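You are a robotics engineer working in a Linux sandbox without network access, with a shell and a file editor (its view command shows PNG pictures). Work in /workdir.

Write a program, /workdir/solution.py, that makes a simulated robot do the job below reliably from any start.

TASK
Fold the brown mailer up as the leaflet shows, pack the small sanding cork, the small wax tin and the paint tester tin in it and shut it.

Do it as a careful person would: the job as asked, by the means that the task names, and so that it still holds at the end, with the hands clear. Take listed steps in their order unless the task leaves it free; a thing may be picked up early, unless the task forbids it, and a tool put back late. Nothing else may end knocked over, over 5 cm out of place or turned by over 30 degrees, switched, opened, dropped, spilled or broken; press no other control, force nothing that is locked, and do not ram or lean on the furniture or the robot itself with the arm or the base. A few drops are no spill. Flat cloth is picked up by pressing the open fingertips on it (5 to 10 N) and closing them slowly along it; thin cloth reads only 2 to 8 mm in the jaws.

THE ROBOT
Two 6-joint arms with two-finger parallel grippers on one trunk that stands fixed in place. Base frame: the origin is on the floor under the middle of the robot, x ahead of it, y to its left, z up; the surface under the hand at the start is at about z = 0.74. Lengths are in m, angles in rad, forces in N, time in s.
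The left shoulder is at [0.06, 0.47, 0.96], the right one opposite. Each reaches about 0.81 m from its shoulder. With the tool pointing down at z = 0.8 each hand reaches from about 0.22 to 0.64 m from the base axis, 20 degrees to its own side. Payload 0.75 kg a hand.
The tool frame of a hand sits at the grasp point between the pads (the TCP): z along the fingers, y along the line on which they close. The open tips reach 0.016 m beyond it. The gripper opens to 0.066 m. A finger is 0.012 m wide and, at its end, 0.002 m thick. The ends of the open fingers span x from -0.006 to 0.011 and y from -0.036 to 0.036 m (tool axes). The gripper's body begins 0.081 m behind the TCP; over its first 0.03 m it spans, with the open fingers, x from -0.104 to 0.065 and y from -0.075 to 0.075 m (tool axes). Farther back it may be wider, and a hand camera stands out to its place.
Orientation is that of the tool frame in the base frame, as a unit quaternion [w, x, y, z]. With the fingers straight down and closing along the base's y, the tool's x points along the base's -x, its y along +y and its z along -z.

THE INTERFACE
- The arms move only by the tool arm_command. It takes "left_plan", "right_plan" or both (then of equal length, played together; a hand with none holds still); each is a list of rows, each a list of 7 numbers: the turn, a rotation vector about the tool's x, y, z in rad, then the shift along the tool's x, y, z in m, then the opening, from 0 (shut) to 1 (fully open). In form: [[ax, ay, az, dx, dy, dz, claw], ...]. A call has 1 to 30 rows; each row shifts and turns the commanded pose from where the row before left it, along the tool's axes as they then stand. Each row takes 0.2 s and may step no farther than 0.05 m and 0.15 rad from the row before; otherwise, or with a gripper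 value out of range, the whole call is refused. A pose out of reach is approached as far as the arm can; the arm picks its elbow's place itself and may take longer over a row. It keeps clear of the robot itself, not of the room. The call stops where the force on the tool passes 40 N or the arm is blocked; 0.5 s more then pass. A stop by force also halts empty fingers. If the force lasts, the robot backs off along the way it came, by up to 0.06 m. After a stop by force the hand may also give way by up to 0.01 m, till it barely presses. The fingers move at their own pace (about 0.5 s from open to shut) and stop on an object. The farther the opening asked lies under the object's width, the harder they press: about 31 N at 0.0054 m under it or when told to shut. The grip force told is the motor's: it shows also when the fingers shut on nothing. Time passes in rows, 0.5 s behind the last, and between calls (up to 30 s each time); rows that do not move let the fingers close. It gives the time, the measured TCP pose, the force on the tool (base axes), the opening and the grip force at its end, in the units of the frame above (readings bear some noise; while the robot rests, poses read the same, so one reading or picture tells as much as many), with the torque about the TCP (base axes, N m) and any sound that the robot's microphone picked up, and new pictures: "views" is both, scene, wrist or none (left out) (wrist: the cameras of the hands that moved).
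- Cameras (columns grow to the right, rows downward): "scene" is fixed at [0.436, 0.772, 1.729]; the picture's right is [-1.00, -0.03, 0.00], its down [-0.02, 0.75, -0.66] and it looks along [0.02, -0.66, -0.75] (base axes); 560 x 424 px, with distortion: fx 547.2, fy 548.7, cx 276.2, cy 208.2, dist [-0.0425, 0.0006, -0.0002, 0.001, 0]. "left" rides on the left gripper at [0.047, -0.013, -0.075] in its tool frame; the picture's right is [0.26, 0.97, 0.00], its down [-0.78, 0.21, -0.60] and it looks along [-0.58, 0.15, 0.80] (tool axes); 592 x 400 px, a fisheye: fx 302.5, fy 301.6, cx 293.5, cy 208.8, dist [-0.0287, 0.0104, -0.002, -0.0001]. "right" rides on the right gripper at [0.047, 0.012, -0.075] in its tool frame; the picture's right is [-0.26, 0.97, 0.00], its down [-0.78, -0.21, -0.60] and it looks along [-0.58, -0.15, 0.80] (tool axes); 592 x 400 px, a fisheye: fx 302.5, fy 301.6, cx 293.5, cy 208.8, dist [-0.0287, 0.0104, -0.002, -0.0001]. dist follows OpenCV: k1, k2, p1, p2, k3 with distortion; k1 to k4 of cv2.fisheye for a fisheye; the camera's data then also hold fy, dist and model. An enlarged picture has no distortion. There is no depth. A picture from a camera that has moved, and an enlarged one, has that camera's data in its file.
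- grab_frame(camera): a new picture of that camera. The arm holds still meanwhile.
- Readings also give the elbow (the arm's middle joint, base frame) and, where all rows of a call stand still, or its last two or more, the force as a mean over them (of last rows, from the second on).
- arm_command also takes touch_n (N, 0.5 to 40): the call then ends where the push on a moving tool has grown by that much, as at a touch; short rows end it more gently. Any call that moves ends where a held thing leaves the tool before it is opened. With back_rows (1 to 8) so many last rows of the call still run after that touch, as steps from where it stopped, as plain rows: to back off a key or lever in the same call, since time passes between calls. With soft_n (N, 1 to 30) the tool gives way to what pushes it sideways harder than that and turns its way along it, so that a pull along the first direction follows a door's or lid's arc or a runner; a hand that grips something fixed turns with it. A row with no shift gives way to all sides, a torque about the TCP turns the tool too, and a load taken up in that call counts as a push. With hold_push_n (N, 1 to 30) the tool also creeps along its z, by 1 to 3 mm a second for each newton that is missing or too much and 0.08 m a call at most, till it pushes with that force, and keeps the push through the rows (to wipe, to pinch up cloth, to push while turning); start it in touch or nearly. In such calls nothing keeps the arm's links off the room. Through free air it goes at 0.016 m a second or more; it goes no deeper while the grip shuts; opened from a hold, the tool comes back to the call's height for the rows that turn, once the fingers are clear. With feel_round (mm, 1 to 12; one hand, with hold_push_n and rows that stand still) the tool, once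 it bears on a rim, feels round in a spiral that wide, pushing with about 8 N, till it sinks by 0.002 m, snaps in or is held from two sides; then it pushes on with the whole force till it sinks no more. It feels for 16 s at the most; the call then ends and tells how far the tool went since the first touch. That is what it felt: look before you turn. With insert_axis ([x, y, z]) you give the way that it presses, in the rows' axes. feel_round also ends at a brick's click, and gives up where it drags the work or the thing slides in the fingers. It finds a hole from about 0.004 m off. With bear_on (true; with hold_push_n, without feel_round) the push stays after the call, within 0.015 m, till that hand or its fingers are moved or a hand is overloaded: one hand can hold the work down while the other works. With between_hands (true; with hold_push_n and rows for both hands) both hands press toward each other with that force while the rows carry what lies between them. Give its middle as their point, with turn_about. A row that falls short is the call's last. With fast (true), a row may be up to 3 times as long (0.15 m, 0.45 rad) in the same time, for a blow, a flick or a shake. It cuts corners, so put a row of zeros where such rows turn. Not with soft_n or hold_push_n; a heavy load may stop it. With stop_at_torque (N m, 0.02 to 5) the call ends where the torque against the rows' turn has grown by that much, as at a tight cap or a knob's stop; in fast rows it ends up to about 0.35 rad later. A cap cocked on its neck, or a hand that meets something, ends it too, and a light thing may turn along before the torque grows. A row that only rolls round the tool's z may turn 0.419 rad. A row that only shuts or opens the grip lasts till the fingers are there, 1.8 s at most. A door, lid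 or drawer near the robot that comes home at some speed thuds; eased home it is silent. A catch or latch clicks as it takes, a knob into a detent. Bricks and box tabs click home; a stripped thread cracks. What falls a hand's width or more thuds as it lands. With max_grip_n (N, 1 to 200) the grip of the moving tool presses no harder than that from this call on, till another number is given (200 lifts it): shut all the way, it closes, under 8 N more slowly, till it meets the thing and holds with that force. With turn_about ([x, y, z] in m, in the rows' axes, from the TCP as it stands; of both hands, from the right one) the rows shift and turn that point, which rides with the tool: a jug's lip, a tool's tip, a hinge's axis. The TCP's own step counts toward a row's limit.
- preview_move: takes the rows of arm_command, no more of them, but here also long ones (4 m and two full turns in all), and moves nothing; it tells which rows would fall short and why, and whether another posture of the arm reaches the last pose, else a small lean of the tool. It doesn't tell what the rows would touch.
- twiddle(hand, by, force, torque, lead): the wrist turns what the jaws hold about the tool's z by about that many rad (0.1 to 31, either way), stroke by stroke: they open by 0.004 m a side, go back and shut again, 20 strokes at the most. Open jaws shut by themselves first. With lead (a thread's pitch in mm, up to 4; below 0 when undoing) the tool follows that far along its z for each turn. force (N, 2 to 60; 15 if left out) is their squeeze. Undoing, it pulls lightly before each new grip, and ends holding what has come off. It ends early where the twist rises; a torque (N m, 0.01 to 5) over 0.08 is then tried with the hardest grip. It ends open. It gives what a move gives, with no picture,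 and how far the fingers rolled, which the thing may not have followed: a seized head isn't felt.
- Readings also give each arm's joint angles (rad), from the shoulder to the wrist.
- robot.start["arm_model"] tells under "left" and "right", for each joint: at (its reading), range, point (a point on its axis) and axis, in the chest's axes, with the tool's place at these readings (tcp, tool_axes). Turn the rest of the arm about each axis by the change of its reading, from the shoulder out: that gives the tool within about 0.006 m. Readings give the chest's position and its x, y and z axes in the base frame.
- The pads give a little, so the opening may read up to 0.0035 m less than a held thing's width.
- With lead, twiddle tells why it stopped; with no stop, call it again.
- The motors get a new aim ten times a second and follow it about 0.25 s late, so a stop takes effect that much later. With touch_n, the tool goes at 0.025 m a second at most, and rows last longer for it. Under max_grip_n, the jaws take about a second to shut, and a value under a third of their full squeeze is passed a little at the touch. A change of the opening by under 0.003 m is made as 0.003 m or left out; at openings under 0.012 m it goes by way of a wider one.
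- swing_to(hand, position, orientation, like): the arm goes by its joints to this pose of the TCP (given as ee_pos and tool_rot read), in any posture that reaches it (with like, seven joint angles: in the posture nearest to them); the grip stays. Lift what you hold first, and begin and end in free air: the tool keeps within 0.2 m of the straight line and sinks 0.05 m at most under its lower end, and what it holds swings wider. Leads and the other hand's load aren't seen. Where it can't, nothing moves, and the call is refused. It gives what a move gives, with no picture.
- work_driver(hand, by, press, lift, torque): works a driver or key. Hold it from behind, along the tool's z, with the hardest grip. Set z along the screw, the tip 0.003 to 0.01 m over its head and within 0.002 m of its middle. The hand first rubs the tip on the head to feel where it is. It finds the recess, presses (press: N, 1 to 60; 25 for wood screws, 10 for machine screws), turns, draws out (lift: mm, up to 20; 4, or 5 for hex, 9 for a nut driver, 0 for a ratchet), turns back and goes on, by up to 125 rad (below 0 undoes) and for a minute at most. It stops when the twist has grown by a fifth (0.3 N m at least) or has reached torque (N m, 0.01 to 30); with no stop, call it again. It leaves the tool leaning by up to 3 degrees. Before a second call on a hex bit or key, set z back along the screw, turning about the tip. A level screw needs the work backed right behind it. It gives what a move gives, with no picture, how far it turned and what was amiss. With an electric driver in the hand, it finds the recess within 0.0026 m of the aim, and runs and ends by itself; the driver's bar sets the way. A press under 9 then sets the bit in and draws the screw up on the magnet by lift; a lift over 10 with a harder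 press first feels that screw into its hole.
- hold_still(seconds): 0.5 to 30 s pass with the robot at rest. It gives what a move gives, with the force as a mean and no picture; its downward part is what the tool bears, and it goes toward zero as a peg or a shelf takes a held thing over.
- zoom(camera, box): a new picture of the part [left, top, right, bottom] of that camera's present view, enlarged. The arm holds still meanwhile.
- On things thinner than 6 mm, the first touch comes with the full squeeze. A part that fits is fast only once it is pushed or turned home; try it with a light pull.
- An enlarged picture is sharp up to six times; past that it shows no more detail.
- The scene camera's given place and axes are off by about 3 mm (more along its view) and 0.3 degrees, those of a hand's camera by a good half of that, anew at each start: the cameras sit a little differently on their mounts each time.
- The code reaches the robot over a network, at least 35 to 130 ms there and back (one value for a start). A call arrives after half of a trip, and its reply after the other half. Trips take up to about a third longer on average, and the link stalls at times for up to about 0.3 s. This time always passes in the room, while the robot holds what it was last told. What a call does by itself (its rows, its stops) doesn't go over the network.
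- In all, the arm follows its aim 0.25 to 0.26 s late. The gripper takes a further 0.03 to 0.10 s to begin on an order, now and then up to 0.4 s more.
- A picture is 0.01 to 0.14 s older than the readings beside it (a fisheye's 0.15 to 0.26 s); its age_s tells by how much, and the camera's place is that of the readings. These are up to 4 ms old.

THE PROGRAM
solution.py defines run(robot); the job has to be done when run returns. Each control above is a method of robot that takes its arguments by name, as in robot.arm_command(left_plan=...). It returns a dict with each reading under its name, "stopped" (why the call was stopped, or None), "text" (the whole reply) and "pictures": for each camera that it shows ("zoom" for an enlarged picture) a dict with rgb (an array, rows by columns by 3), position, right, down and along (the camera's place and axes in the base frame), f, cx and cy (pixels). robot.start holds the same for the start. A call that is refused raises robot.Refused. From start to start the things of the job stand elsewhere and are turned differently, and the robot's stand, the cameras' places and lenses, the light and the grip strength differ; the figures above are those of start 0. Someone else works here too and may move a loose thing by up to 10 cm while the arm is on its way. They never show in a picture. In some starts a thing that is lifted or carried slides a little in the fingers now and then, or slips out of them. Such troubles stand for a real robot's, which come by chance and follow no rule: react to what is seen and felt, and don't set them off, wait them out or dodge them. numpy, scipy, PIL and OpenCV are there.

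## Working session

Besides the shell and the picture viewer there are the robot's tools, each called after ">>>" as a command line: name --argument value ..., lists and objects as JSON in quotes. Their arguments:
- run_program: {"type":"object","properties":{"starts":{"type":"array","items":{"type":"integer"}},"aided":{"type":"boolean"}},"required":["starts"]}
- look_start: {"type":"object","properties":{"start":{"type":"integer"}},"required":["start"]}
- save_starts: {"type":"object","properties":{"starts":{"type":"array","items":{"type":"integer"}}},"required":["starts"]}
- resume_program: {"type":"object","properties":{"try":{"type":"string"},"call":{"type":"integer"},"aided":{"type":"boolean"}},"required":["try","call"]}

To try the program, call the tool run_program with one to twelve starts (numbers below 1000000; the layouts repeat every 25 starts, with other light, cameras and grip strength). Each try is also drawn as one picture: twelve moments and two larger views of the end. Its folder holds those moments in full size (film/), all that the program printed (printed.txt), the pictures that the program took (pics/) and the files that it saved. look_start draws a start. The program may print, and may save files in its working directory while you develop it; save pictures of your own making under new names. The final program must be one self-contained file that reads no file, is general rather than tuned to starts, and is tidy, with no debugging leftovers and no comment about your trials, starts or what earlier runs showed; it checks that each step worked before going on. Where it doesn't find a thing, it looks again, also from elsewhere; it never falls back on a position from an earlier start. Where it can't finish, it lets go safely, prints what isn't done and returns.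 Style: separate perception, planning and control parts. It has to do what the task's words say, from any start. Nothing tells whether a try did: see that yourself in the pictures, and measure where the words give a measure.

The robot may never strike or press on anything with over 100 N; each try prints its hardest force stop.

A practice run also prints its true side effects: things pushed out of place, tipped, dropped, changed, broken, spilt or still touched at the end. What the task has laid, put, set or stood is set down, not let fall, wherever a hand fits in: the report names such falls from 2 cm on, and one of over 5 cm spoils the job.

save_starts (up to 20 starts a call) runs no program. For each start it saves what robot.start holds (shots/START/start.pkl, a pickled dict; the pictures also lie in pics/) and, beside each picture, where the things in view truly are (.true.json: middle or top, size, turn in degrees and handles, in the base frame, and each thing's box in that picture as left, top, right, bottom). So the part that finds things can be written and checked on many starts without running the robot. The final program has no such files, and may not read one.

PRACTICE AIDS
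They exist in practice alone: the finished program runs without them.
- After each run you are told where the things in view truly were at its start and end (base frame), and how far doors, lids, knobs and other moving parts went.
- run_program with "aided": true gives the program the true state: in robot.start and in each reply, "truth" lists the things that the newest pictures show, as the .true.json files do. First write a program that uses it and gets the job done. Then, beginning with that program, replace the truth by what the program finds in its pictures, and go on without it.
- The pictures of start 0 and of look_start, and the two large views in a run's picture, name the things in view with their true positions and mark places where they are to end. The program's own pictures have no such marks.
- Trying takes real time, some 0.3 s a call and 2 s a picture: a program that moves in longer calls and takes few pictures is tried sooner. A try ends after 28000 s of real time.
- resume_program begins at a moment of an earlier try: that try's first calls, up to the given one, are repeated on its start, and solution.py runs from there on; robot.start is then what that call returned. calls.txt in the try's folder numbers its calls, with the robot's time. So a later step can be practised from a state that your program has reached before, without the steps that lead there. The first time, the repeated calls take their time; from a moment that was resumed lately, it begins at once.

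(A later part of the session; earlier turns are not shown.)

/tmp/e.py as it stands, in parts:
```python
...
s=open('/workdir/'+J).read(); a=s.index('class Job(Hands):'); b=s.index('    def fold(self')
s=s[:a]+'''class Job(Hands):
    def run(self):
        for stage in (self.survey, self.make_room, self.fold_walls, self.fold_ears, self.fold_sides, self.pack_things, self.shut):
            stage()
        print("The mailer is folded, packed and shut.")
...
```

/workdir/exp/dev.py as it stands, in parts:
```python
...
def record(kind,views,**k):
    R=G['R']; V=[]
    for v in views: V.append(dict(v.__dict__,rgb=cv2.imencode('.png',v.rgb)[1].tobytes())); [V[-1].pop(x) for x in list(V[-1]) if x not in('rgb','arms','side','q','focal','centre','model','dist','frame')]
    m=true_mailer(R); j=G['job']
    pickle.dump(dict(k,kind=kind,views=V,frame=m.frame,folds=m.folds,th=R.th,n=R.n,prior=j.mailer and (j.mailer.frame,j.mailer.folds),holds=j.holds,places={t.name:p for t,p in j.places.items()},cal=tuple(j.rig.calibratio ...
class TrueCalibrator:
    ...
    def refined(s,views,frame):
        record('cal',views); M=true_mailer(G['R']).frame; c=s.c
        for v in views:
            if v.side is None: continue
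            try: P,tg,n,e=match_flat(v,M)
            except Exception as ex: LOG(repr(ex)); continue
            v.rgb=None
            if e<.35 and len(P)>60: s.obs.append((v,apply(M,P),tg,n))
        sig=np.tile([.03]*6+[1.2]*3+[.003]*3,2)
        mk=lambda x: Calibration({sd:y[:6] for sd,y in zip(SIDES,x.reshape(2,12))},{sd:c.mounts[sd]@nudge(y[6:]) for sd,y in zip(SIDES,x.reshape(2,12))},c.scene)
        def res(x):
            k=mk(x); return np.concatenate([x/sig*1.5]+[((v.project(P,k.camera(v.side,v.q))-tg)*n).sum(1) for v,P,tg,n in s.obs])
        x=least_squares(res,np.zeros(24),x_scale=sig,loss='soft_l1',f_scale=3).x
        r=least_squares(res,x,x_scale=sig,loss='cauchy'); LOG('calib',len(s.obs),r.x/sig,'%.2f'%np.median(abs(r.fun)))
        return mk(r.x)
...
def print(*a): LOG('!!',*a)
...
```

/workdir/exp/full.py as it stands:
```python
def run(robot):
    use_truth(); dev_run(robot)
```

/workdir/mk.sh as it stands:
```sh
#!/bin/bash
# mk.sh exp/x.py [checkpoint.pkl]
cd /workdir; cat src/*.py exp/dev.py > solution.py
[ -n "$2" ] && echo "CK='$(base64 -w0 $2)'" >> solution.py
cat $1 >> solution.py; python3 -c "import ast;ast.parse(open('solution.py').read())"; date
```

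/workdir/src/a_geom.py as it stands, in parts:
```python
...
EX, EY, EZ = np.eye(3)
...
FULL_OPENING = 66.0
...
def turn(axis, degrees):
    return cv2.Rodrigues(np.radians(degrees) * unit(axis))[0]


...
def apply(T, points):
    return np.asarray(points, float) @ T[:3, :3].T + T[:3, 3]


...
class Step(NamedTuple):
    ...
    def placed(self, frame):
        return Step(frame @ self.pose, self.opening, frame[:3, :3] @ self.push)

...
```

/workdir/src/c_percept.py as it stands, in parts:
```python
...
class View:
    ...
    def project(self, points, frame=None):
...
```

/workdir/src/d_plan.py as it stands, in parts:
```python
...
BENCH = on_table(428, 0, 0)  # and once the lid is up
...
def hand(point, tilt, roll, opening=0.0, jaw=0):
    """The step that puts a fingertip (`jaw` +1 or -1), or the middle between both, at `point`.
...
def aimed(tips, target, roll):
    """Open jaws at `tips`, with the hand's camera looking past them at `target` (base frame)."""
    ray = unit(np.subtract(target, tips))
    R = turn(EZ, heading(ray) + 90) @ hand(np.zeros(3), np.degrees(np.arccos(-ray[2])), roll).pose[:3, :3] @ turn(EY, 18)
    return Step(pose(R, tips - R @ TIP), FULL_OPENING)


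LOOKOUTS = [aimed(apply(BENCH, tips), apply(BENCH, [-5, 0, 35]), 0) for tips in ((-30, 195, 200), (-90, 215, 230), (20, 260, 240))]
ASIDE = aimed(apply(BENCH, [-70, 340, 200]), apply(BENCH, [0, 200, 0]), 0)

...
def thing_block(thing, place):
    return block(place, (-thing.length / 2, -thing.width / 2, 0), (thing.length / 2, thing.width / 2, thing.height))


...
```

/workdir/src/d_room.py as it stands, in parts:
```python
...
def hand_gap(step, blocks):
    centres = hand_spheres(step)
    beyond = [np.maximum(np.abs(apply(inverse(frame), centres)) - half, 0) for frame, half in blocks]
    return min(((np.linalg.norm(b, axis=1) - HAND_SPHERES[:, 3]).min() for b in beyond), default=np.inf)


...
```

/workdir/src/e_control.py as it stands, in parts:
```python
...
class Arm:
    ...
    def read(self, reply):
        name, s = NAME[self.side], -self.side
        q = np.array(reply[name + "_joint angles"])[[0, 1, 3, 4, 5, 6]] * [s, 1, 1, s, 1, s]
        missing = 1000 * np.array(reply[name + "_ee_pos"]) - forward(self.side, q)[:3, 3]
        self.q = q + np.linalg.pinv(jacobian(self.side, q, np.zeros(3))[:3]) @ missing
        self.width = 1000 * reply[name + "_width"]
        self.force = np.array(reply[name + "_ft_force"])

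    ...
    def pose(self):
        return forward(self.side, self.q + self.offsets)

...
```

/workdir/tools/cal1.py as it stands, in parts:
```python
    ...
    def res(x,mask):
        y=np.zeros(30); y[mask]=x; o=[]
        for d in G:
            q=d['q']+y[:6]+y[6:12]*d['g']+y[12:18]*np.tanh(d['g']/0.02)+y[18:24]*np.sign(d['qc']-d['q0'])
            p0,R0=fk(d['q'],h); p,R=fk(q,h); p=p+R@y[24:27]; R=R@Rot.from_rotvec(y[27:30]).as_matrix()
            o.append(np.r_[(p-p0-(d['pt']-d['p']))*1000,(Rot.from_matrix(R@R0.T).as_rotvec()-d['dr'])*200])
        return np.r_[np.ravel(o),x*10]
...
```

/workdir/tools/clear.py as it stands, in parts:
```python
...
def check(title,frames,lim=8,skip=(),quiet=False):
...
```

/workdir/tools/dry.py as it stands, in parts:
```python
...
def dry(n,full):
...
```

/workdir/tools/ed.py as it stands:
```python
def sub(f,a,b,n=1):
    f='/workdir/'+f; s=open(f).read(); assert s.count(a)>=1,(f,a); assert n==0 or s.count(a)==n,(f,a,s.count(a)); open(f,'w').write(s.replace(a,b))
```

View /workdir/view/a.png

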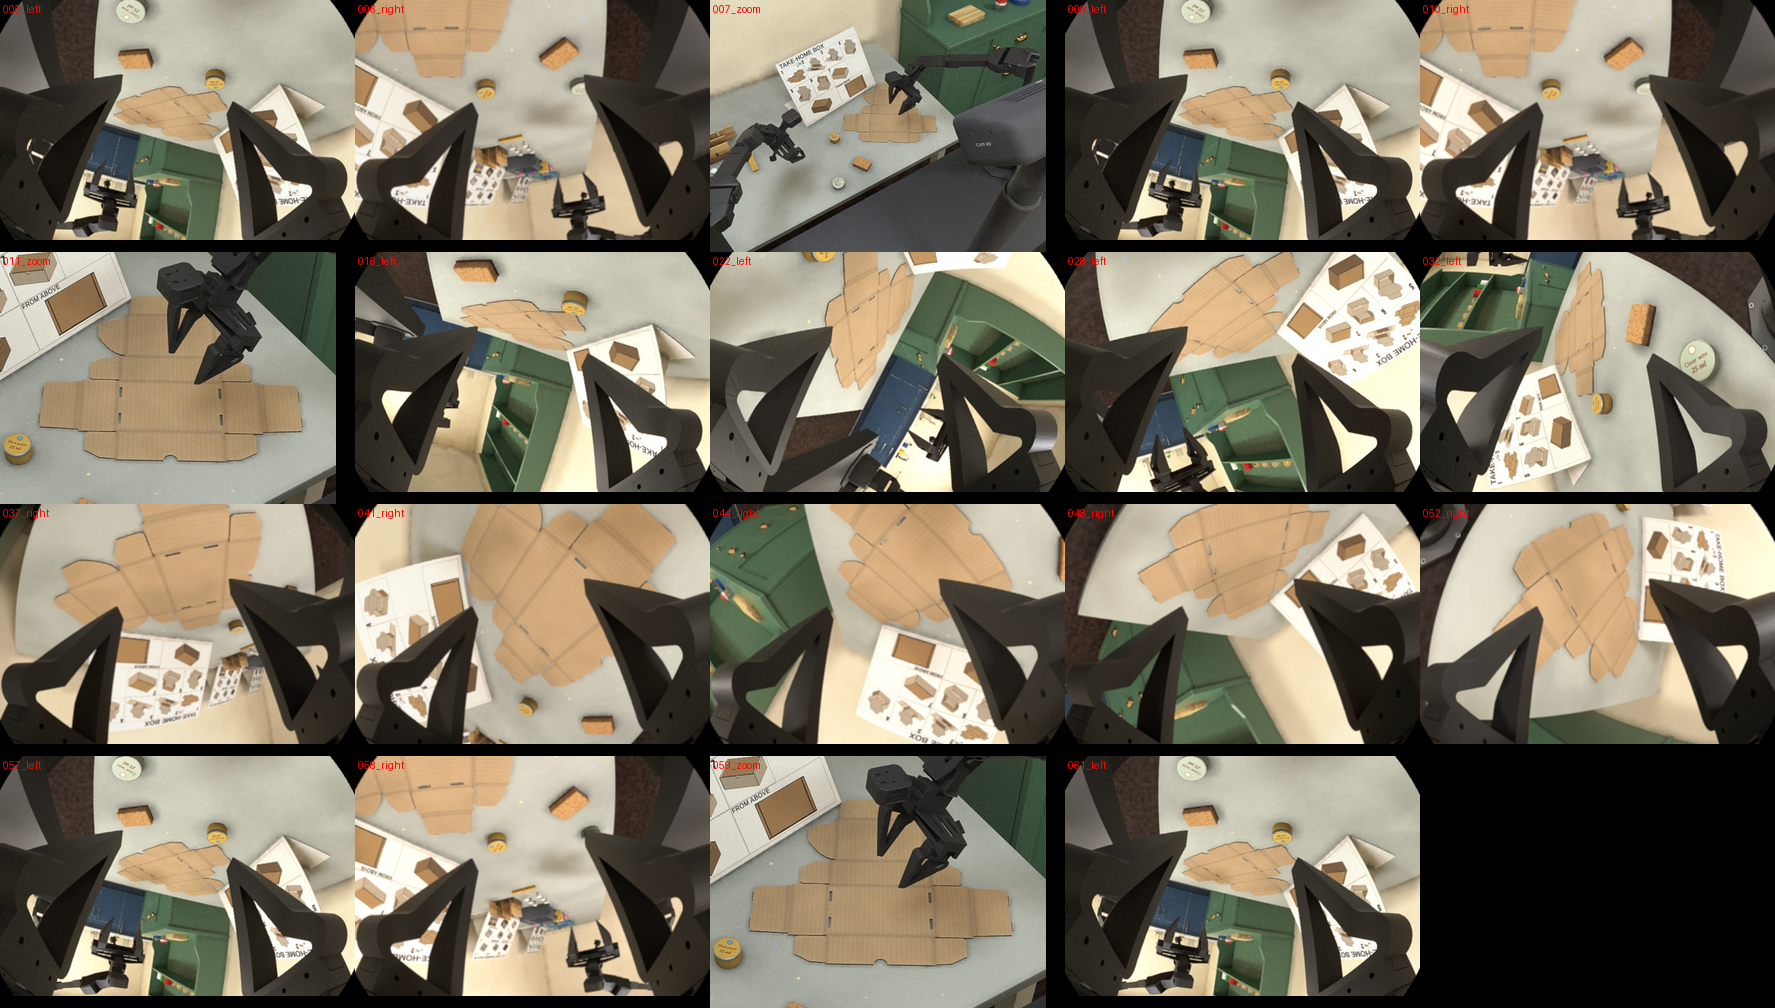

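```bash
cd /workdir && python3 - <<'E'
exec(open('/workdir/tools/ed.py').read())
P='src/d_plan.py'
sub(P,'turn(EY, 18)','turn(EY, 26)')
sub(P,'''LOOKOUTS = [aimed(apply(BENCH, tips), apply(BENCH, [-5, 0, 35]), 0) for tips in ((-30, 195, 200), (-90, 215, 230), (20, 260, 240))]
ASIDE = aimed(apply(BENCH, [-70, 340, 200]), apply(BENCH, [0, 200, 0]), 0)''',
'''LOOKOUTS = [hand(np.array(tips), 19, roll, FULL_OPENING).placed(BENCH)
            for tips, roll in (((-35, 205, 175), 0), ((-110, 200, 210), 25), ((25, 240, 240), -10))]
ASIDE = hand(np.array([-70, 340, 200]), 19, 0, FULL_OPENING).placed(BENCH)''')
D='exp/dev.py'
sub(D,"s.obs.append((v,apply(M,P),tg,n))","s.obs.append((v,(M,P,s.k),tg,n))")
sub(D,"record('cal',views);","record('cal',views); s.k=min(s.__dict__.get('k',-1)+1,1);")
sub(D,"sig=np.tile([.03]*6+[1.2]*3+[.003]*3,2)","sig=np.r_[np.tile([.03]*6+[1.]*3+[.003]*3,2),[.1,.1,.2]*2]")
sub(D,"x.reshape(2,12)","x[:24].reshape(2,12)",2)
sub(D,"[x/sig*1.5]+[((v.project(P,k","[x/sig*4]+[((v.project(apply(P[0]@pose(turn(EZ,x[26+3*P[2]]),(*x[24+3*P[2]:][:2],0)),P[1]),k")
sub(D,"np.zeros(24)","np.zeros(30)")
E
python3 tools/dry.py 0 4 9 10 23 2>&1 | cut -c1-200
cat > tools/dryclear.py <<'E'
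__name__='x'
exec(open('/workdir/tools/dry.py').read())
S=dry(19,True); seen=set()
for who,m,side,steps,other,P in S['frames']:
    steps=steps[::2]+steps[-1:]
    w,Q=check('',[(m,{side:s,-side:other}) for s in steps],lim=3,quiet=True)
    L='LR'[side<0]
    free=any(k in who for k in('travel','pack','carry'))
    w={k:v for k,v in w.items() if ((k[0][0]==L and (free or k[1] in('plat','table') or k[0][1:4] not in('fin','tip'))) or k[1][0]=='R') and not ('lock' in who and 'inner' in k[1])}
    g=min(hand_gap(s,[thing_block(t,p) for t,p in P.items() if p[1,3]>300]) for s in steps) if 'carry' not in who and 'aside' not in who else 99
    if (w or g<12) and (who,L,*w) not in seen: seen.add((who,L,*w)); print(who,L,'thinggap %.0f'%g if g<12 else '',', '.join(f'{a}/{b} {d:.0f}@{i}/{len(steps)}' for (a,b),(d,i) in sorted(w.items(),key=lambda t:t[1])[:3]))
E
python3 tools/dryclear.py; ./mk.sh exp/full.py
```

```text
0 t246 pics 51 cpu1 [13, 13] pL15>[330 400] sL48>[370  20] sL0>[330 500] wL0>[430 400] drag2
4 t239 pics 51 cpu1 [13, 13] wL0>[330 400] pL30>[330 500] sL0>[430 400] drag1 drag2
9 t236 pics 51 cpu1 [13, 13] sL0>[330 400] wL0>[330 500] pL30>[430 400] drag1 drag2 find_blank/views_from/travel:L limit
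10 t197 pics 45 cpu1 [10, 13] wL0>[330 400] pL0>[330 500] sL0>[430 400] drag2
23 t249 pics 51 cpu1 [10, 13] wL0>[330 400] pL0>[330 500] sL30>[430 400] drag2 drag2 drag2
The mailer is folded, packed and shut.
19 t1000 pics 192 cpu3 [13, 13] sL0>[330 425] pL0>[330 525] wL0>[430 400] sL16>[427   5] wL5>[408  57] pL27>[448  42] fold_flaps/turn_flap/_play:L jump fold_flaps/turn_flap/_play:R jump stand_wall_up/raise_wall/_play:R jump travel/travel/_play:L limit
set_aside/carry/_play L  Ld405/plat 10@2/3
fold_sides/lock_side/_play L  Lrail/Rrail -2@2/3
pack/carry/_play L  Lfing+/innerR 2@0/2
pack_things/pack/_play L  Lfing+/innerR -2@3/5, Lfing+/topR -1@3/5, Ltip+/innerR 1@3/5
pack_things/pack/_play L  Lfing-/innerL 1@3/5, Lfing-/topL 2@3/5, Lfing+/front 2@3/5
pack/carry/_play L  Ld405/plat 0@4/17
pack/carry/_play L  Lfing-/innerL 2@0/2, Lfing+/front 3@0/2
pack_things/pack/_play L  Lfing-/innerL 2@0/2, Lfing+/front 3@0/2
shut/shut_lid/_play L  Lrail/tuck -7@18/20
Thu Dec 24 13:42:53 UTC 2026
```

>>> run_program --starts '[100,104,108,111,113,117,122,123]' --aided true

```text
start 100: the program ran to its end; ended at 467 s after 285 calls; force stops 0; side effects: wm box is still touched; picture: runs/057_start100/film.png
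truly, at the start (base frame, m): brown mailer middle [0.345, -0.193, 0.741], turned -85.0 degrees; small sanding cork middle [0.631, 0.061, 0.749], turned 108.0 degrees; brown mailer inside top [0.349, -0.193, 0.743], turned -85.0 degrees; small wax tin middle [0.469, 0.051, 0.75], turned -54.0 degrees; paint tester tin middle [0.619, 0.216, 0.753], turned -112.0 degrees; brown mailer back wall middle [0.428, -0.186, 0.741], turned to -0.0 degrees (shut 90.0, open 0.0); brown mailer front wall middle [0.263, -0.201, 0.741], turned to -0.0 degrees (shut 90.0, open 0.0); brown mailer right outer wall middle [0.356, -0.311, 0.741], turned to -0.0 degrees (shut 90.0, open 0.0); brown mailer right back ear middle [0.436, -0.295, 0.741], turned to 0.0 degrees (shut 90.0, open 0.0); brown mailer left outer wall middle [0.335, -0.076, 0.741], turned to -0.0 degrees (shut 90.0, open 0.0); brown mailer right wall top middle [0.358, -0.343, 0.741], turned to 0.0 degrees (shut 90.0, open 0.0); brown mailer right front ear middle [0.273, -0.309, 0.741], turned to -0.0 degrees (shut 90.0, open 0.0); brown mailer left back ear middle [0.417, -0.078, 0.741], turned to 0.0 degrees (shut 90.0, open 0.0); brown mailer lid middle [0.509, -0.179, 0.741], turned to -0.0 degrees (shut 90.0, open 0.0); brown mailer left front ear middle [0.255, -0.092, 0.741], turned to -0.0 degrees (shut 90.0, open 0.0); brown mailer left wall top middle [0.333, -0.044, 0.741], turned to 0.0 degrees (shut 90.0, open 0.0)
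truly, at the end (base frame, m): brown mailer middle [0.314, -0.007, 0.741], turned -89.0 degrees; small sanding cork middle [0.324, 0.506, 0.749], turned 150.0 degrees; brown mailer inside top [0.318, -0.007, 0.743], turned -89.0 degrees; small wax tin middle [0.402, 0.453, 0.75], turned -74.0 degrees; paint tester tin middle [0.325, 0.398, 0.753], turned -120.0 degrees; brown mailer left outer wall middle [0.313, 0.11, 0.742], turned to 0.1 degrees (shut 90.0, open 0.0); brown mailer left front ear middle [0.231, 0.1, 0.741], turned to -0.0 degrees (shut 90.0, open 0.0); brown mailer left wall top middle [0.312, 0.143, 0.742], turned to -0.2 degrees (shut 90.0, open 0.0); brown mailer front wall middle [0.231, -0.008, 0.742], turned to 0.1 degrees (shut 90.0, open 0.0); brown mailer left back ear middle [0.394, 0.102, 0.742], turned to 0.0 degrees (shut 90.0, open 0.0); brown mailer left inner wall middle [0.312, 0.174, 0.742], turned to 0.2 degrees (shut 90.0, open 0.0); brown mailer back wall middle [0.397, -0.006, 0.742], turned to -0.0 degrees (shut 90.0, open 0.0); brown mailer left lid wing middle [0.478, 0.093, 0.741], turned to 0.0 degrees (shut 90.0, open 0.0); brown mailer right front ear middle [0.233, -0.117, 0.742], turned to 0.1 degrees (shut 90.0, open 0.0); brown mailer right outer wall middle [0.315, -0.125, 0.742], turned to 0.0 degrees (shut 90.0, open 0.0); brown mailer lid middle [0.478, -0.005, 0.742], turned to -0.0 degrees (shut 90.0, open 0.0)
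truly, parts that move: brown mailer back wall turns from 90 (shut) to 0 (open) degrees: -0 at the start, -0 to 0.1 on the way, -0 at the end; brown mailer front wall turns from 90 (shut) to 0 (open) degrees: -0 at the start, -0 to 0.1 on the way, 0.1 at the end; brown mailer right outer wall turns from 90 (shut) to 0 (open) degrees: -0 at the start, -0.1 to -0 on the way, 0 at the end; brown mailer right back ear turns from 90 (shut) to 0 (open) degrees: 0 at the start, -0.2 to 0.1 on the way, -0 at the end; brown mailer left outer wall turns from 90 (shut) to 0 (open) degrees: -0 at the start, -0.1 to 0.1 on the way, 0.1 at the end; brown mailer right wall top turns from 90 (shut) to 0 (open) degrees: 0 at the start, 0 to 0.6 on the way, 0.6 at the end; brown mailer right front ear turns from 90 (shut) to 0 (open) degrees: -0 at the start, -0 to 0.1 on the way, 0.1 at the end; brown mailer left back ear turns from 90 (shut) to 0 (open) degrees: 0 at the start, 0 to 0 on the way, 0 at the end

start 104: the program ran to its end; ended at 972 s after 630 calls; force stops 0; side effects: none; picture: runs/057_start104/film.png
truly, at the start (base frame, m): brown mailer middle [0.493, -0.242, 0.741], turned -123.0 degrees; small sanding cork middle [0.36, -0.024, 0.749], turned 121.0 degrees; brown mailer inside top [0.496, -0.244, 0.743], turned -123.0 degrees; small wax tin middle [0.326, 0.1, 0.75], turned 162.0 degrees; paint tester tin middle [0.533, 0.013, 0.753], turned -138.0 degrees; brown mailer front wall middle [0.423, -0.197, 0.741], turned to 0.0 degrees (shut 90.0, open 0.0); brown mailer right front ear middle [0.365, -0.289, 0.741], turned to -0.0 degrees (shut 90.0, open 0.0); brown mailer right outer wall middle [0.429, -0.341, 0.741], turned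 to -0.0 degrees (shut 90.0, open 0.0); brown mailer right wall top middle [0.412, -0.368, 0.741], turned to 0.0 degrees (shut 90.0, open 0.0); brown mailer right inner wall middle [0.395, -0.395, 0.741], turned to 0.0 degrees (shut 90.0, open 0.0); brown mailer left front ear middle [0.483, -0.106, 0.741], turned to -0.0 degrees (shut 90.0, open 0.0); brown mailer right back ear middle [0.503, -0.377, 0.741], turned to 0.0 degrees (shut 90.0, open 0.0); brown mailer back wall middle [0.563, -0.287, 0.741], turned to -0.0 degrees (shut 90.0, open 0.0); brown mailer left outer wall middle [0.556, -0.143, 0.741], turned to -0.0 degrees (shut 90.0, open 0.0); brown mailer left wall top middle [0.574, -0.116, 0.741], turned to 0.0 degrees (shut 90.0, open 0.0); brown mailer left back ear middle [0.62, -0.195, 0.741], turned to 0.0 degrees (shut 90.0, open 0.0)
truly, at the end (base frame, m): brown mailer middle [0.449, 0.005, 0.742], turned -86.0 degrees; small sanding cork middle [0.429, 0.396, 0.749], turned 151.0 degrees; brown mailer inside top [0.453, 0.005, 0.743], turned -86.0 degrees; small wax tin middle [0.328, 0.395, 0.75], turned 149.0 degrees; paint tester tin middle [0.333, 0.498, 0.753], turned -120.0 degrees; brown mailer left front ear middle [0.381, 0.109, 0.768], turned to -0.9 degrees (shut 90.0, open 0.0); brown mailer left inner wall middle [0.436, 0.186, 0.742], turned to -0.1 degrees (shut 90.0, open 0.0); brown mailer right inner wall middle [0.461, -0.176, 0.742], turned to -0.1 degrees (shut 90.0, open 0.0); brown mailer right front ear middle [0.417, -0.081, 0.774], turned to 93.6 degrees (shut 90.0, open 0.0); brown mailer left wall top middle [0.439, 0.154, 0.742], turned to 0.2 degrees (shut 90.0, open 0.0); brown mailer left lid wing middle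 [0.549, 0.11, 0.839], turned to 0.0 degrees (shut 90.0, open 0.0); brown mailer right wall top middle [0.459, -0.145, 0.742], turned to 1.3 degrees (shut 90.0, open 0.0); brown mailer left outer wall middle [0.441, 0.122, 0.741], turned to 0.0 degrees (shut 90.0, open 0.0); brown mailer right outer wall middle [0.456, -0.112, 0.742], turned to -0.0 degrees (shut 90.0, open 0.0); brown mailer left back ear middle [0.508, 0.118, 0.766], turned to -1.1 degrees (shut 90.0, open 0.0); brown mailer right lid wing middle [0.562, -0.086, 0.839], turned to 0.5 degrees (shut 90.0, open 0.0)
truly, parts that move: brown mailer front wall turns from 90 (shut) to 0 (open) degrees: 0 at the start, 0 to 139.8 on the way, 76.8 at the end; brown mailer right front ear turns from 90 (shut) to 0 (open) degrees: -0 at the start, -18.7 to 172 on the way, 93.6 at the end; brown mailer right outer wall turns from 90 (shut) to 0 (open) degrees: -0 at the start, -0.1 to 2.7 on the way, -0 at the end; brown mailer right wall top turns from 90 (shut) to 0 (open) degrees: 0 at the start, 0 to 2.2 on the way, 1.3 at the end; brown mailer right inner wall turns from 90 (shut) to 0 (open) degrees: 0 at the start, -0.1 to 0 on the way, -0.1 at the end; brown mailer left front ear turns from 90 (shut) to 0 (open) degrees: -0 at the start, -6.8 to 0.1 on the way, -0.9 at the end; brown mailer right back ear turns from 90 (shut) to 0 (open) degrees: 0 at the start, -13.6 to 172 on the way, 93.8 at the end; brown mailer back wall turns from 90 (shut) to 0 (open) degrees: -0 at the start, -0 to 140.8 on the way, 62.1 at the end

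start 108: the program ran to its end; ended at 323 s after 200 calls; force stops 0; side effects: none; picture: runs/057_start108/film.png
truly, at the start (base frame, m): brown mailer middle [0.234, -0.098, 0.741], turned -89.0 degrees; small sanding cork middle [0.332, 0.101, 0.749], turned 11.0 degrees; brown mailer inside top [0.238, -0.098, 0.743], turned -89.0 degrees; small wax tin middle [0.422, 0.166, 0.75], turned -149.0 degrees; paint tester tin middle [0.444, 0.245, 0.753], turned 75.0 degrees; brown mailer back wall middle [0.317, -0.097, 0.741], turned to -0.0 degrees (shut 90.0, open 0.0); brown mailer left back ear middle [0.314, 0.012, 0.741], turned to 0.0 degrees (shut 90.0, open 0.0); brown mailer left outer wall middle [0.232, 0.019, 0.741], turned to -0.0 degrees (shut 90.0, open 0.0); brown mailer lid middle [0.398, -0.096, 0.741], turned to -0.0 degrees (shut 90.0, open 0.0); brown mailer left wall top middle [0.231, 0.052, 0.741], turned to 0.0 degrees (shut 90.0, open 0.0); brown mailer left lid wing middle [0.397, 0.003, 0.741], turned to 0.0 degrees (shut 90.0, open 0.0); brown mailer front wall middle [0.151, -0.099, 0.741], turned to -0.0 degrees (shut 90.0, open 0.0); brown mailer right back ear middle [0.317, -0.206, 0.741], turned to 0.0 degrees (shut 90.0, open 0.0); brown mailer left front ear middle [0.15, 0.009, 0.741], turned to -0.0 degrees (shut 90.0, open 0.0); brown mailer left inner wall middle [0.231, 0.083, 0.741], turned to 0.0 degrees (shut 90.0, open 0.0); brown mailer right outer wall middle [0.236, -0.216, 0.741], turned to -0.0 degrees (shut 90.0, open 0.0)
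truly, at the end (base frame, m): brown mailer middle [0.234, -0.098, 0.741], turned -89.0 degrees; small sanding cork middle [0.439, 0.402, 0.749], turned -32.0 degrees; brown mailer inside top [0.238, -0.098, 0.743], turned -89.0 degrees; small wax tin middle [0.337, 0.498, 0.75], turned -164.0 degrees; paint tester tin middle [0.334, 0.396, 0.753], turned 60.0 degrees; brown mailer right lid wing middle [0.4, -0.194, 0.741], turned to 0.0 degrees (shut 90.0, open 0.0); brown mailer right back ear middle [0.317, -0.206, 0.741], turned to 0.0 degrees (shut 90.0, open 0.0); brown mailer lid middle [0.398, -0.096, 0.741], turned to -0.0 degrees (shut 90.0, open 0.0); brown mailer tuck flap middle [0.476, -0.094, 0.741], turned to -0.0 degrees (shut 90.0, open 0.0); brown mailer left lid wing middle [0.397, 0.003, 0.741], turned to 0.0 degrees (shut 90.0, open 0.0); brown mailer back wall middle [0.317, -0.097, 0.741], turned to -0.0 degrees (shut 90.0, open 0.0); brown mailer right wall top middle [0.236, -0.248, 0.741], turned to 0.0 degrees (shut 90.0, open 0.0); brown mailer right outer wall middle [0.236, -0.216, 0.741], turned to -0.0 degrees (shut 90.0, open 0.0); brown mailer right inner wall middle [0.237, -0.28, 0.741], turned to 0.0 degrees (shut 90.0, open 0.0); brown mailer left inner wall middle [0.231, 0.083, 0.741], turned to 0.0 degrees (shut 90.0, open 0.0); brown mailer left back ear middle [0.314, 0.012, 0.741], turned to 0.0 degrees (shut 90.0, open 0.0)
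truly, parts that move: brown mailer back wall turns from 90 (shut) to 0 (open) degrees: -0 at the start, -0 to -0 on the way, -0 at the end; brown mailer left back ear turns from 90 (shut) to 0 (open) degrees: 0 at the start, 0 to 0 on the way, 0 at the end; brown mailer left outer wall turns from 90 (shut) to 0 (open) degrees: -0 at the start, -0 to -0 on the way, -0 at the end; brown mailer lid turns from 90 (shut) to 0 (open) degrees: -0 at the start, -0 to -0 on the way, -0 at the end; brown mailer left wall top turns from 90 (shut) to 0 (open) degrees: 0 at the start, 0 to 0 on the way, 0 at the end; brown mailer left lid wing turns from 90 (shut) to 0 (open) degrees: 0 at the start, 0 to 0 on the way, 0 at the end; brown mailer front wall turns from 90 (shut) to 0 (open) degrees: -0 at the start, -0 to -0 on the way, -0 at the end; brown mailer right back ear turns from 90 (shut) to 0 (open) degrees: 0 at the start, 0 to 0 on the way, 0 at the end

start 111: the program ran to its end; ended at 743 s after 470 calls; force stops 0; side effects: none; picture: runs/057_start111/film.png
truly, at the start (base frame, m): brown mailer middle [0.326, -0.136, 0.741], turned -72.0 degrees; small sanding cork middle [0.311, 0.147, 0.749], turned 27.0 degrees; brown mailer inside top [0.33, -0.135, 0.743], turned -72.0 degrees; small wax tin middle [0.283, 0.026, 0.753], turned -12.0 degrees; paint tester tin middle [0.408, 0.154, 0.753], turned 133.0 degrees; brown mailer left inner wall middle [0.27, 0.037, 0.741], turned to 0.0 degrees (shut 90.0, open 0.0); brown mailer left back ear middle [0.37, -0.008, 0.741], turned to 0.0 degrees (shut 90.0, open 0.0); brown mailer left wall top middle [0.28, 0.006, 0.741], turned to 0.0 degrees (shut 90.0, open 0.0); brown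 mailer left outer wall middle [0.29, -0.024, 0.741], turned to -0.0 degrees (shut 90.0, open 0.0); brown mailer left lid wing middle [0.453, 0.008, 0.741], turned to 0.0 degrees (shut 90.0, open 0.0); brown mailer front wall middle [0.247, -0.162, 0.742], turned to -0.0 degrees (shut 90.0, open 0.0); brown mailer back wall middle [0.405, -0.111, 0.741], turned to -0.0 degrees (shut 90.0, open 0.0); brown mailer right outer wall middle [0.362, -0.248, 0.741], turned to 0.0 degrees (shut 90.0, open 0.0); brown mailer right front ear middle [0.282, -0.265, 0.741], turned to -0.0 degrees (shut 90.0, open 0.0); brown mailer left front ear middle [0.215, -0.058, 0.742], turned to -0.0 degrees (shut 90.0, open 0.0); brown mailer right back ear middle [0.437, -0.215, 0.741], turned to 0.0 degrees (shut 90.0, open 0.0)
truly, at the end (base frame, m): brown mailer middle [0.413, -0.009, 0.742], turned -90.0 degrees; small sanding cork middle [0.331, 0.5, 0.749], turned -31.0 degrees; brown mailer inside top [0.417, -0.009, 0.743], turned -90.0 degrees; small wax tin middle [0.432, 0.397, 0.75], turned -30.0 degrees; paint tester tin middle [0.332, 0.4, 0.753], turned 150.0 degrees; brown mailer left lid wing middle [0.495, 0.077, 0.851], turned to 62.0 degrees (shut 90.0, open 0.0); brown mailer right lid wing middle [0.51, -0.108, 0.843], turned to 0.1 degrees (shut 90.0, open 0.0); brown mailer right inner wall middle [0.411, -0.191, 0.742], turned to 0.9 degrees (shut 90.0, open 0.0); brown mailer left inner wall middle [0.414, 0.173, 0.742], turned to -0.0 degrees (shut 90.0, open 0.0); brown mailer left front ear middle [0.372, 0.086, 0.774], turned to 65.4 degrees (shut 90.0, open 0.0); brown mailer right front ear middle [0.373, -0.092, 0.775], turned to 93.2 degrees (shut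 90.0, open 0.0); brown mailer right wall top middle [0.412, -0.159, 0.742], turned to 0.2 degrees (shut 90.0, open 0.0); brown mailer left wall top middle [0.414, 0.141, 0.742], turned to 0.8 degrees (shut 90.0, open 0.0); brown mailer right back ear middle [0.455, -0.093, 0.776], turned to 93.5 degrees (shut 90.0, open 0.0); brown mailer right outer wall middle [0.412, -0.126, 0.742], turned to -0.0 degrees (shut 90.0, open 0.0); brown mailer left back ear middle [0.457, 0.073, 0.776], turned to 95.9 degrees (shut 90.0, open 0.0)
truly, parts that move: brown mailer left inner wall turns from 90 (shut) to 0 (open) degrees: 0 at the start, 0 to 0.1 on the way, -0 at the end; brown mailer left back ear turns from 90 (shut) to 0 (open) degrees: 0 at the start, -1 to 171.1 on the way, 95.9 at the end; brown mailer left wall top turns from 90 (shut) to 0 (open) degrees: 0 at the start, 0 to 1 on the way, 0.8 at the end; brown mailer left outer wall turns from 90 (shut) to 0 (open) degrees: -0 at the start, -0.1 to 0.4 on the way, 0 at the end; brown mailer left lid wing turns from 90 (shut) to 0 (open) degrees: 0 at the start, 0 to 107.3 on the way, 62 at the end; brown mailer front wall turns from 90 (shut) to 0 (open) degrees: -0 at the start, -0 to 141.2 on the way, 73.9 at the end; brown mailer back wall turns from 90 (shut) to 0 (open) degrees: -0 at the start, -0 to 140.2 on the way, 66.8 at the end; brown mailer right outer wall turns from 90 (shut) to 0 (open) degrees: 0 at the start, -0.5 to 3.1 on the way, -0 at the end

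start 113: the program ran to its end; ended at 576 s after 385 calls; force stops 0; side effects: wm box is still touched; picture: runs/057_start113/film.png
truly, at the start (base frame, m): brown mailer middle [0.339, -0.198, 0.741], turned -111.0 degrees; small sanding cork middle [0.589, -0.052, 0.749], turned 103.0 degrees; brown mailer inside top [0.343, -0.199, 0.743], turned -111.0 degrees; small wax tin middle [0.517, 0.192, 0.75], turned 44.0 degrees; paint tester tin middle [0.311, 0.108, 0.753], turned 125.0 degrees; brown mailer back wall middle [0.417, -0.228, 0.741], turned to -0.0 degrees (shut 90.0, open 0.0); brown mailer front wall middle [0.262, -0.168, 0.741], turned to 0.0 degrees (shut 90.0, open 0.0); brown mailer right outer wall middle [0.297, -0.308, 0.741], turned to -0.0 degrees (shut 90.0, open 0.0); brown mailer right back ear middle [0.376, -0.329, 0.741], turned to 0.0 degrees (shut 90.0, open 0.0); brown mailer left outer wall middle [0.381, -0.088, 0.741], turned to -0.0 degrees (shut 90.0, open 0.0); brown mailer left back ear middle [0.454, -0.126, 0.741], turned to 0.0 degrees (shut 90.0, open 0.0); brown mailer lid middle [0.493, -0.257, 0.741], turned to -0.0 degrees (shut 90.0, open 0.0); brown mailer right wall top middle [0.285, -0.338, 0.741], turned to 0.0 degrees (shut 90.0, open 0.0); brown mailer right front ear middle [0.224, -0.27, 0.741], turned to -0.0 degrees (shut 90.0, open 0.0); brown mailer left front ear middle [0.302, -0.067, 0.741], turned to -0.0 degrees (shut 90.0, open 0.0); brown mailer left wall top middle [0.393, -0.058, 0.741], turned to 0.0 degrees (shut 90.0, open 0.0)
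truly, at the end (base frame, m): brown mailer middle [0.306, 0.007, 0.741], turned -94.0 degrees; small sanding cork middle [0.403, 0.454, 0.749], turned 150.0 degrees; brown mailer inside top [0.31, 0.006, 0.743], turned -94.0 degrees; small wax tin middle [0.323, 0.402, 0.75], turned 62.0 degrees; paint tester tin middle [0.319, 0.502, 0.753], turned 107.0 degrees; brown mailer left outer wall middle [0.315, 0.124, 0.742], turned to 0.1 degrees (shut 90.0, open 0.0); brown mailer left front ear middle [0.233, 0.121, 0.742], turned to 0.0 degrees (shut 90.0, open 0.0); brown mailer left wall top middle [0.317, 0.156, 0.742], turned to 0.6 degrees (shut 90.0, open 0.0); brown mailer front wall middle [0.224, 0.013, 0.742], turned to 0.1 degrees (shut 90.0, open 0.0); brown mailer left inner wall middle [0.319, 0.188, 0.742], turned to -0.0 degrees (shut 90.0, open 0.0); brown mailer left back ear middle [0.396, 0.109, 0.742], turned to 0.3 degrees (shut 90.0, open 0.0); brown mailer back wall middle [0.389, 0.001, 0.742], turned to -0.0 degrees (shut 90.0, open 0.0); brown mailer right front ear middle [0.217, -0.096, 0.742], turned to 0.0 degrees (shut 90.0, open 0.0); brown mailer left lid wing middle [0.478, 0.093, 0.742], turned to 0.2 degrees (shut 90.0, open 0.0); brown mailer right outer wall middle [0.298, -0.111, 0.742], turned to 0.0 degrees (shut 90.0, open 0.0); brown mailer lid middle [0.47, -0.005, 0.742], turned to -0.0 degrees (shut 90.0, open 0.0)
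truly, parts that move: brown mailer back wall turns from 90 (shut) to 0 (open) degrees: -0 at the start, -0 to -0 on the way, -0 at the end; brown mailer front wall turns from 90 (shut) to 0 (open) degrees: 0 at the start, 0 to 0.1 on the way, 0.1 at the end; brown mailer right outer wall turns from 90 (shut) to 0 (open) degrees: -0 at the start, -0.1 to 0.1 on the way, 0 at the end; brown mailer right back ear turns from 90 (shut) to 0 (open) degrees: 0 at the start, -0.1 to 0.1 on the way, -0 at the end; brown mailer left outer wall turns from 90 (shut) to 0 (open) degrees: -0 at the start, -0.1 to 0.1 on the way, 0.1 at the end; brown mailer left back ear turns from 90 (shut) to 0 (open) degrees: 0 at the start, 0 to 0.3 on the way, 0.3 at the end; brown mailer lid turns from 90 (shut) to 0 (open) degrees: -0 at the start, -0.1 to -0 on the way, -0 at the end; brown mailer right wall top turns from 90 (shut) to 0 (open) degrees: 0 at the start, 0 to 0.8 on the way, 0.7 at the end

start 117: the program ran to its end; ended at 839 s after 551 calls; force stops 0; side effects: none; picture: runs/057_start117/film.png
truly, at the start (base frame, m): brown mailer middle [0.343, -0.159, 0.741], turned -60.0 degrees; small sanding cork middle [0.371, 0.151, 0.749], turned -135.0 degrees; brown mailer inside top [0.346, -0.157, 0.743], turned -60.0 degrees; small wax tin middle [0.503, 0.277, 0.75], turned -179.0 degrees; paint tester tin middle [0.322, 0.234, 0.753], turned 2.0 degrees; brown mailer left outer wall middle [0.284, -0.057, 0.741], turned to -0.0 degrees (shut 90.0, open 0.0); brown mailer left wall top middle [0.267, -0.029, 0.741], turned to 0.0 degrees (shut 90.0, open 0.0); brown mailer left front ear middle [0.218, -0.106, 0.741], turned to -0.0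 degrees (shut 90.0, open 0.0); brown mailer left inner wall middle [0.251, -0.002, 0.741], turned to 0.0 degrees (shut 90.0, open 0.0); brown mailer left back ear middle [0.359, -0.024, 0.741], turned to 0.0 degrees (shut 90.0, open 0.0); brown mailer front wall middle [0.272, -0.2, 0.741], turned to 0.0 degrees (shut 90.0, open 0.0); brown mailer back wall middle [0.415, -0.117, 0.741], turned to -0.0 degrees (shut 90.0, open 0.0); brown mailer left lid wing middle [0.436, 0.009, 0.741], turned to 0.0 degrees (shut 90.0, open 0.0); brown mailer lid middle [0.485, -0.076, 0.741], turned to -0.0 degrees (shut 90.0, open 0.0); brown mailer right outer wall middle [0.402, -0.26, 0.741], turned to -0.0 degrees (shut 90.0, open 0.0); brown mailer right front ear middle [0.327, -0.294, 0.741], turned to -0.0 degrees (shut 90.0, open 0.0)
truly, at the end (base frame, m): brown mailer middle [0.418, 0.004, 0.742], turned -88.0 degrees; small sanding cork middle [0.4, 0.451, 0.749], turned 150.0 degrees; brown mailer inside top [0.422, 0.004, 0.743], turned -88.0 degrees; small wax tin middle [0.324, 0.401, 0.75], turned -166.0 degrees; paint tester tin middle [0.321, 0.503, 0.753], turned 13.0 degrees; brown mailer left lid wing middle [0.512, 0.106, 0.844], turned to 0.1 degrees (shut 90.0, open 0.0); brown mailer left inner wall middle [0.41, 0.186, 0.742], turned to -0.0 degrees (shut 90.0, open 0.0); brown mailer right lid wing middle [0.52, -0.09, 0.844], turned to 0.1 degrees (shut 90.0, open 0.0); brown mailer left front ear middle [0.374, 0.097, 0.774], turned to 65.4 degrees (shut 90.0, open 0.0); brown mailer right inner wall middle [0.426, -0.177, 0.742], turned to 0.3 degrees (shut 90.0, open 0.0); brown mailer left wall top middle [0.412, 0.154, 0.742], turned to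 0.4 degrees (shut 90.0, open 0.0); brown mailer right front ear middle [0.384, -0.081, 0.774], turned to 94.0 degrees (shut 90.0, open 0.0); brown mailer right wall top middle [0.424, -0.146, 0.742], turned to 1.3 degrees (shut 90.0, open 0.0); brown mailer left back ear middle [0.458, 0.089, 0.776], turned to 93.7 degrees (shut 90.0, open 0.0); brown mailer left outer wall middle [0.413, 0.122, 0.741], turned to 0.0 degrees (shut 90.0, open 0.0); brown mailer right back ear middle [0.464, -0.077, 0.776], turned to 94.5 degrees (shut 90.0, open 0.0)
truly, parts that move: brown mailer left outer wall turns from 90 (shut) to 0 (open) degrees: -0 at the start, -0.2 to 0.8 on the way, 0 at the end; brown mailer left wall top turns from 90 (shut) to 0 (open) degrees: 0 at the start, 0 to 0.8 on the way, 0.4 at the end; brown mailer left front ear turns from 90 (shut) to 0 (open) degrees: -0 at the start, -14.3 to 118.7 on the way, 65.4 at the end; brown mailer left inner wall turns from 90 (shut) to 0 (open) degrees: 0 at the start, 0 to 0 on the way, -0 at the end; brown mailer left back ear turns from 90 (shut) to 0 (open) degrees: 0 at the start, -1 to 169.4 on the way, 93.7 at the end; brown mailer front wall turns from 90 (shut) to 0 (open) degrees: 0 at the start, 0 to 141.2 on the way, 76 at the end; brown mailer back wall turns from 90 (shut) to 0 (open) degrees: -0 at the start, -0 to 141.5 on the way, 67 at the end; brown mailer left lid wing turns from 90 (shut) to 0 (open) degrees: 0 at the start, 0 to 0.1 on the way, 0.1 at the end

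start 122: the program ran to its end; ended at 499 s after 334 calls; force stops 0; side effects: wm box is still touched; picture: runs/057_start122/film.png
truly, at the start (base frame, m): brown mailer middle [0.339, -0.079, 0.742], turned -51.0 degrees; small sanding cork middle [0.352, 0.291, 0.749], turned -104.0 degrees; brown mailer inside top [0.342, -0.077, 0.743], turned -51.0 degrees; small wax tin middle [0.464, 0.269, 0.75], turned -168.0 degrees; brown mailer front wall middle [0.275, -0.131, 0.742], turned to -0.0 degrees (shut 90.0, open 0.0); brown mailer left outer wall middle [0.265, 0.012, 0.742], turned to -0.0 degrees (shut 90.0, open 0.0); brown mailer left front ear middle [0.207, -0.046, 0.742], turned to -0.0 degrees (shut 90.0, open 0.0); brown mailer left wall top middle [0.244, 0.037, 0.742], turned to -0.0 degrees (shut 90.0, open 0.0); brown mailer back wall middle [0.403, -0.027, 0.742], turned to -0.1 degrees (shut 90.0, open 0.0); brown mailer left back ear middle [0.334, 0.057, 0.742], turned to -0.0 degrees (shut 90.0, open 0.0); gilt ornament middle [0.555, 0.555, 0.746], turned 0.0 degrees; brown mailer left inner wall middle [0.224, 0.062, 0.742], turned to -0.0 degrees (shut 90.0, open 0.0); brown mailer right front ear middle [0.344, -0.215, 0.742], turned to -0.0 degrees (shut 90.0, open 0.0); brown mailer right outer wall middle [0.413, -0.17, 0.742], turned to -0.0 degrees (shut 90.0, open 0.0); brown mailer left lid wing middle [0.405, 0.101, 0.742], turned to -0.0 degrees (shut 90.0, open 0.0); brown mailer right back ear middle [0.471, -0.112, 0.742], turned to -0.0 degrees (shut 90.0, open 0.0)
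truly, at the end (base frame, m): brown mailer middle [0.301, -0.003, 0.741], turned -86.0 degrees; small sanding cork middle [0.326, 0.408, 0.749], turned -29.0 degrees; brown mailer inside top [0.305, -0.003, 0.743], turned -86.0 degrees; small wax tin middle [0.319, 0.527, 0.75], turned -163.0 degrees; paint tester tin middle [0.408, 0.47, 0.753], turned 15.0 degrees; brown mailer left outer wall middle [0.293, 0.114, 0.742], turned to 0.0 degrees (shut 90.0, open 0.0); brown mailer left front ear middle [0.212, 0.099, 0.742], turned to 0.0 degrees (shut 90.0, open 0.0); brown mailer left wall top middle [0.29, 0.147, 0.742], turned to 0.5 degrees (shut 90.0, open 0.0); brown mailer front wall middle [0.219, -0.009, 0.742], turned to 0.1 degrees (shut 90.0, open 0.0); brown mailer left back ear middle [0.375, 0.111, 0.742], turned to 0.1 degrees (shut 90.0, open 0.0); brown mailer left inner wall middle [0.288, 0.178, 0.742], turned to -0.0 degrees (shut 90.0, open 0.0); brown mailer back wall middle [0.384, 0.003, 0.742], turned to -0.0 degrees (shut 90.0, open 0.0); brown mailer right front ear middle [0.228, -0.117, 0.742], turned to 0.0 degrees (shut 90.0, open 0.0); brown mailer right outer wall middle [0.31, -0.12, 0.742], turned to 0.0 degrees (shut 90.0, open 0.0); brown mailer left lid wing middle [0.459, 0.107, 0.742], turned to 0.1 degrees (shut 90.0, open 0.0); brown mailer lid middle [0.465, 0.009, 0.742], turned to 0.0 degrees (shut 90.0, open 0.0)
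truly, parts that move: brown mailer front wall turns from 90 (shut) to 0 (open) degrees: -0 at the start, -0 to 0.1 on the way, 0.1 at the end; brown mailer left outer wall turns from 90 (shut) to 0 (open) degrees: -0 at the start, -0.1 to -0 on the way, 0 at the end; brown mailer left front ear turns from 90 (shut) to 0 (open) degrees: -0 at the start, -0 to -0 on the way, 0 at the end; brown mailer left wall top turns from 90 (shut) to 0 (open) degrees: -0 at the start, -0 to 0.6 on the way, 0.5 at the end; brown mailer back wall turns from 90 (shut) to 0 (open) degrees: -0.1 at the start, -0.1 to 0.1 on the way, -0 at the end; brown mailer left back ear turns from 90 (shut) to 0 (open) degrees: -0 at the start, -0 to 0.1 on the way, 0.1 at the end; brown mailer left inner wall turns from 90 (shut) to 0 (open) degrees: -0 at the start, -0 to -0 on the way, -0 at the end; brown mailer right front ear turns from 90 (shut) to 0 (open) degrees: -0 at the start, -0 to -0 on the way, 0 at the end

start 123: the program ran to its end; ended at 354 s after 252 calls; force stops 0; side effects: none; picture: runs/057_start123/film.png
truly, at the start (base frame, m): brown mailer middle [0.448, -0.099, 0.742], turned 132.0 degrees; small sanding cork middle [0.575, 0.098, 0.749], turned -85.0 degrees; brown mailer inside top [0.445, -0.102, 0.743], turned 132.0 degrees; small wax tin middle [0.301, 0.217, 0.75], turned -56.0 degrees; paint tester tin middle [0.389, 0.148, 0.753], turned 45.0 degrees; brown mailer right inner wall middle [0.328, 0.036, 0.742], turned to -0.0 degrees (shut 90.0, open 0.0); brown mailer right wall top middle [0.349, 0.012, 0.742], turned to -0.0 degrees (shut 90.0, open 0.0); brown mailer right back ear middle [0.315, -0.073, 0.742], turned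 to -0.0 degrees (shut 90.0, open 0.0); brown mailer right front ear middle [0.437, 0.036, 0.742], turned to -0.0 degrees (shut 90.0, open 0.0); brown mailer right outer wall middle [0.37, -0.012, 0.742], turned to -0.0 degrees (shut 90.0, open 0.0); brown mailer right lid wing middle [0.26, -0.136, 0.742], turned to -0.0 degrees (shut 90.0, open 0.0); brown mailer back wall middle [0.386, -0.155, 0.742], turned to -0.0 degrees (shut 90.0, open 0.0); brown mailer lid middle [0.326, -0.209, 0.742], turned to 0.0 degrees (shut 90.0, open 0.0); brown mailer tuck flap middle [0.268, -0.26, 0.741], turned to 0.0 degrees (shut 90.0, open 0.0); brown mailer front wall middle [0.51, -0.044, 0.742], turned to -0.0 degrees (shut 90.0, open 0.0); brown mailer left lid wing middle [0.39, -0.283, 0.742], turned to -0.0 degrees (shut 90.0, open 0.0)
truly, at the end (base frame, m): brown mailer middle [0.37, 0.047, 0.742], turned -163.0 degrees; small sanding cork middle [0.408, 0.448, 0.749], turned -30.0 degrees; brown mailer inside top [0.372, 0.043, 0.743], turned -163.0 degrees; small wax tin middle [0.329, 0.4, 0.75], turned -74.0 degrees; paint tester tin middle [0.329, 0.5, 0.753], turned 60.0 degrees; brown mailer tuck flap middle [0.44, -0.185, 0.742], turned to 0.0 degrees (shut 90.0, open 0.0); brown mailer left front ear middle [0.451, 0.157, 0.742], turned to 0.0 degrees (shut 90.0, open 0.0); brown mailer right lid wing middle [0.324, -0.139, 0.742], turned to 0.4 degrees (shut 90.0, open 0.0); brown mailer lid middle [0.418, -0.11, 0.742], turned to 0.1 degrees (shut 90.0, open 0.0); brown mailer front wall middle [0.347, 0.126, 0.742], turned to 0.2 degrees (shut 90.0, open 0.0); brown mailer left outer wall middle [0.483, 0.081, 0.742], turned to 0.0 degrees (shut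 90.0, open 0.0); brown mailer left wall top middle [0.514, 0.09, 0.742], turned to 0.0 degrees (shut 90.0, open 0.0); brown mailer left lid wing middle [0.512, -0.083, 0.742], turned to 0.3 degrees (shut 90.0, open 0.0); brown mailer back wall middle [0.394, -0.032, 0.742], turned to -0.0 degrees (shut 90.0, open 0.0); brown mailer right back ear middle [0.29, -0.062, 0.742], turned to 0.4 degrees (shut 90.0, open 0.0); brown mailer left inner wall middle [0.544, 0.099, 0.742], turned to 0.0 degrees (shut 90.0, open 0.0)
truly, parts that move: brown mailer right inner wall turns from 90 (shut) to 0 (open) degrees: -0 at the start, -0 to -0 on the way, 0 at the end; brown mailer right wall top turns from 90 (shut) to 0 (open) degrees: -0 at the start, -0 to -0 on the way, 0 at the end; brown mailer right back ear turns from 90 (shut) to 0 (open) degrees: -0 at the start, -0 to 0.5 on the way, 0.4 at the end; brown mailer right front ear turns from 90 (shut) to 0 (open) degrees: -0 at the start, -0 to -0 on the way, 0 at the end; brown mailer right outer wall turns from 90 (shut) to 0 (open) degrees: -0 at the start, -0 to -0 on the way, 0 at the end; brown mailer right lid wing turns from 90 (shut) to 0 (open) degrees: -0 at the start, -0 to 0.5 on the way, 0.4 at the end; brown mailer back wall turns from 90 (shut) to 0 (open) degrees: -0 at the start, -0 to 0.1 on the way, -0 at the end; brown mailer lid turns from 90 (shut) to 0 (open) degrees: 0 at the start, 0 to 0.1 on the way, 0.1 at the end
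```

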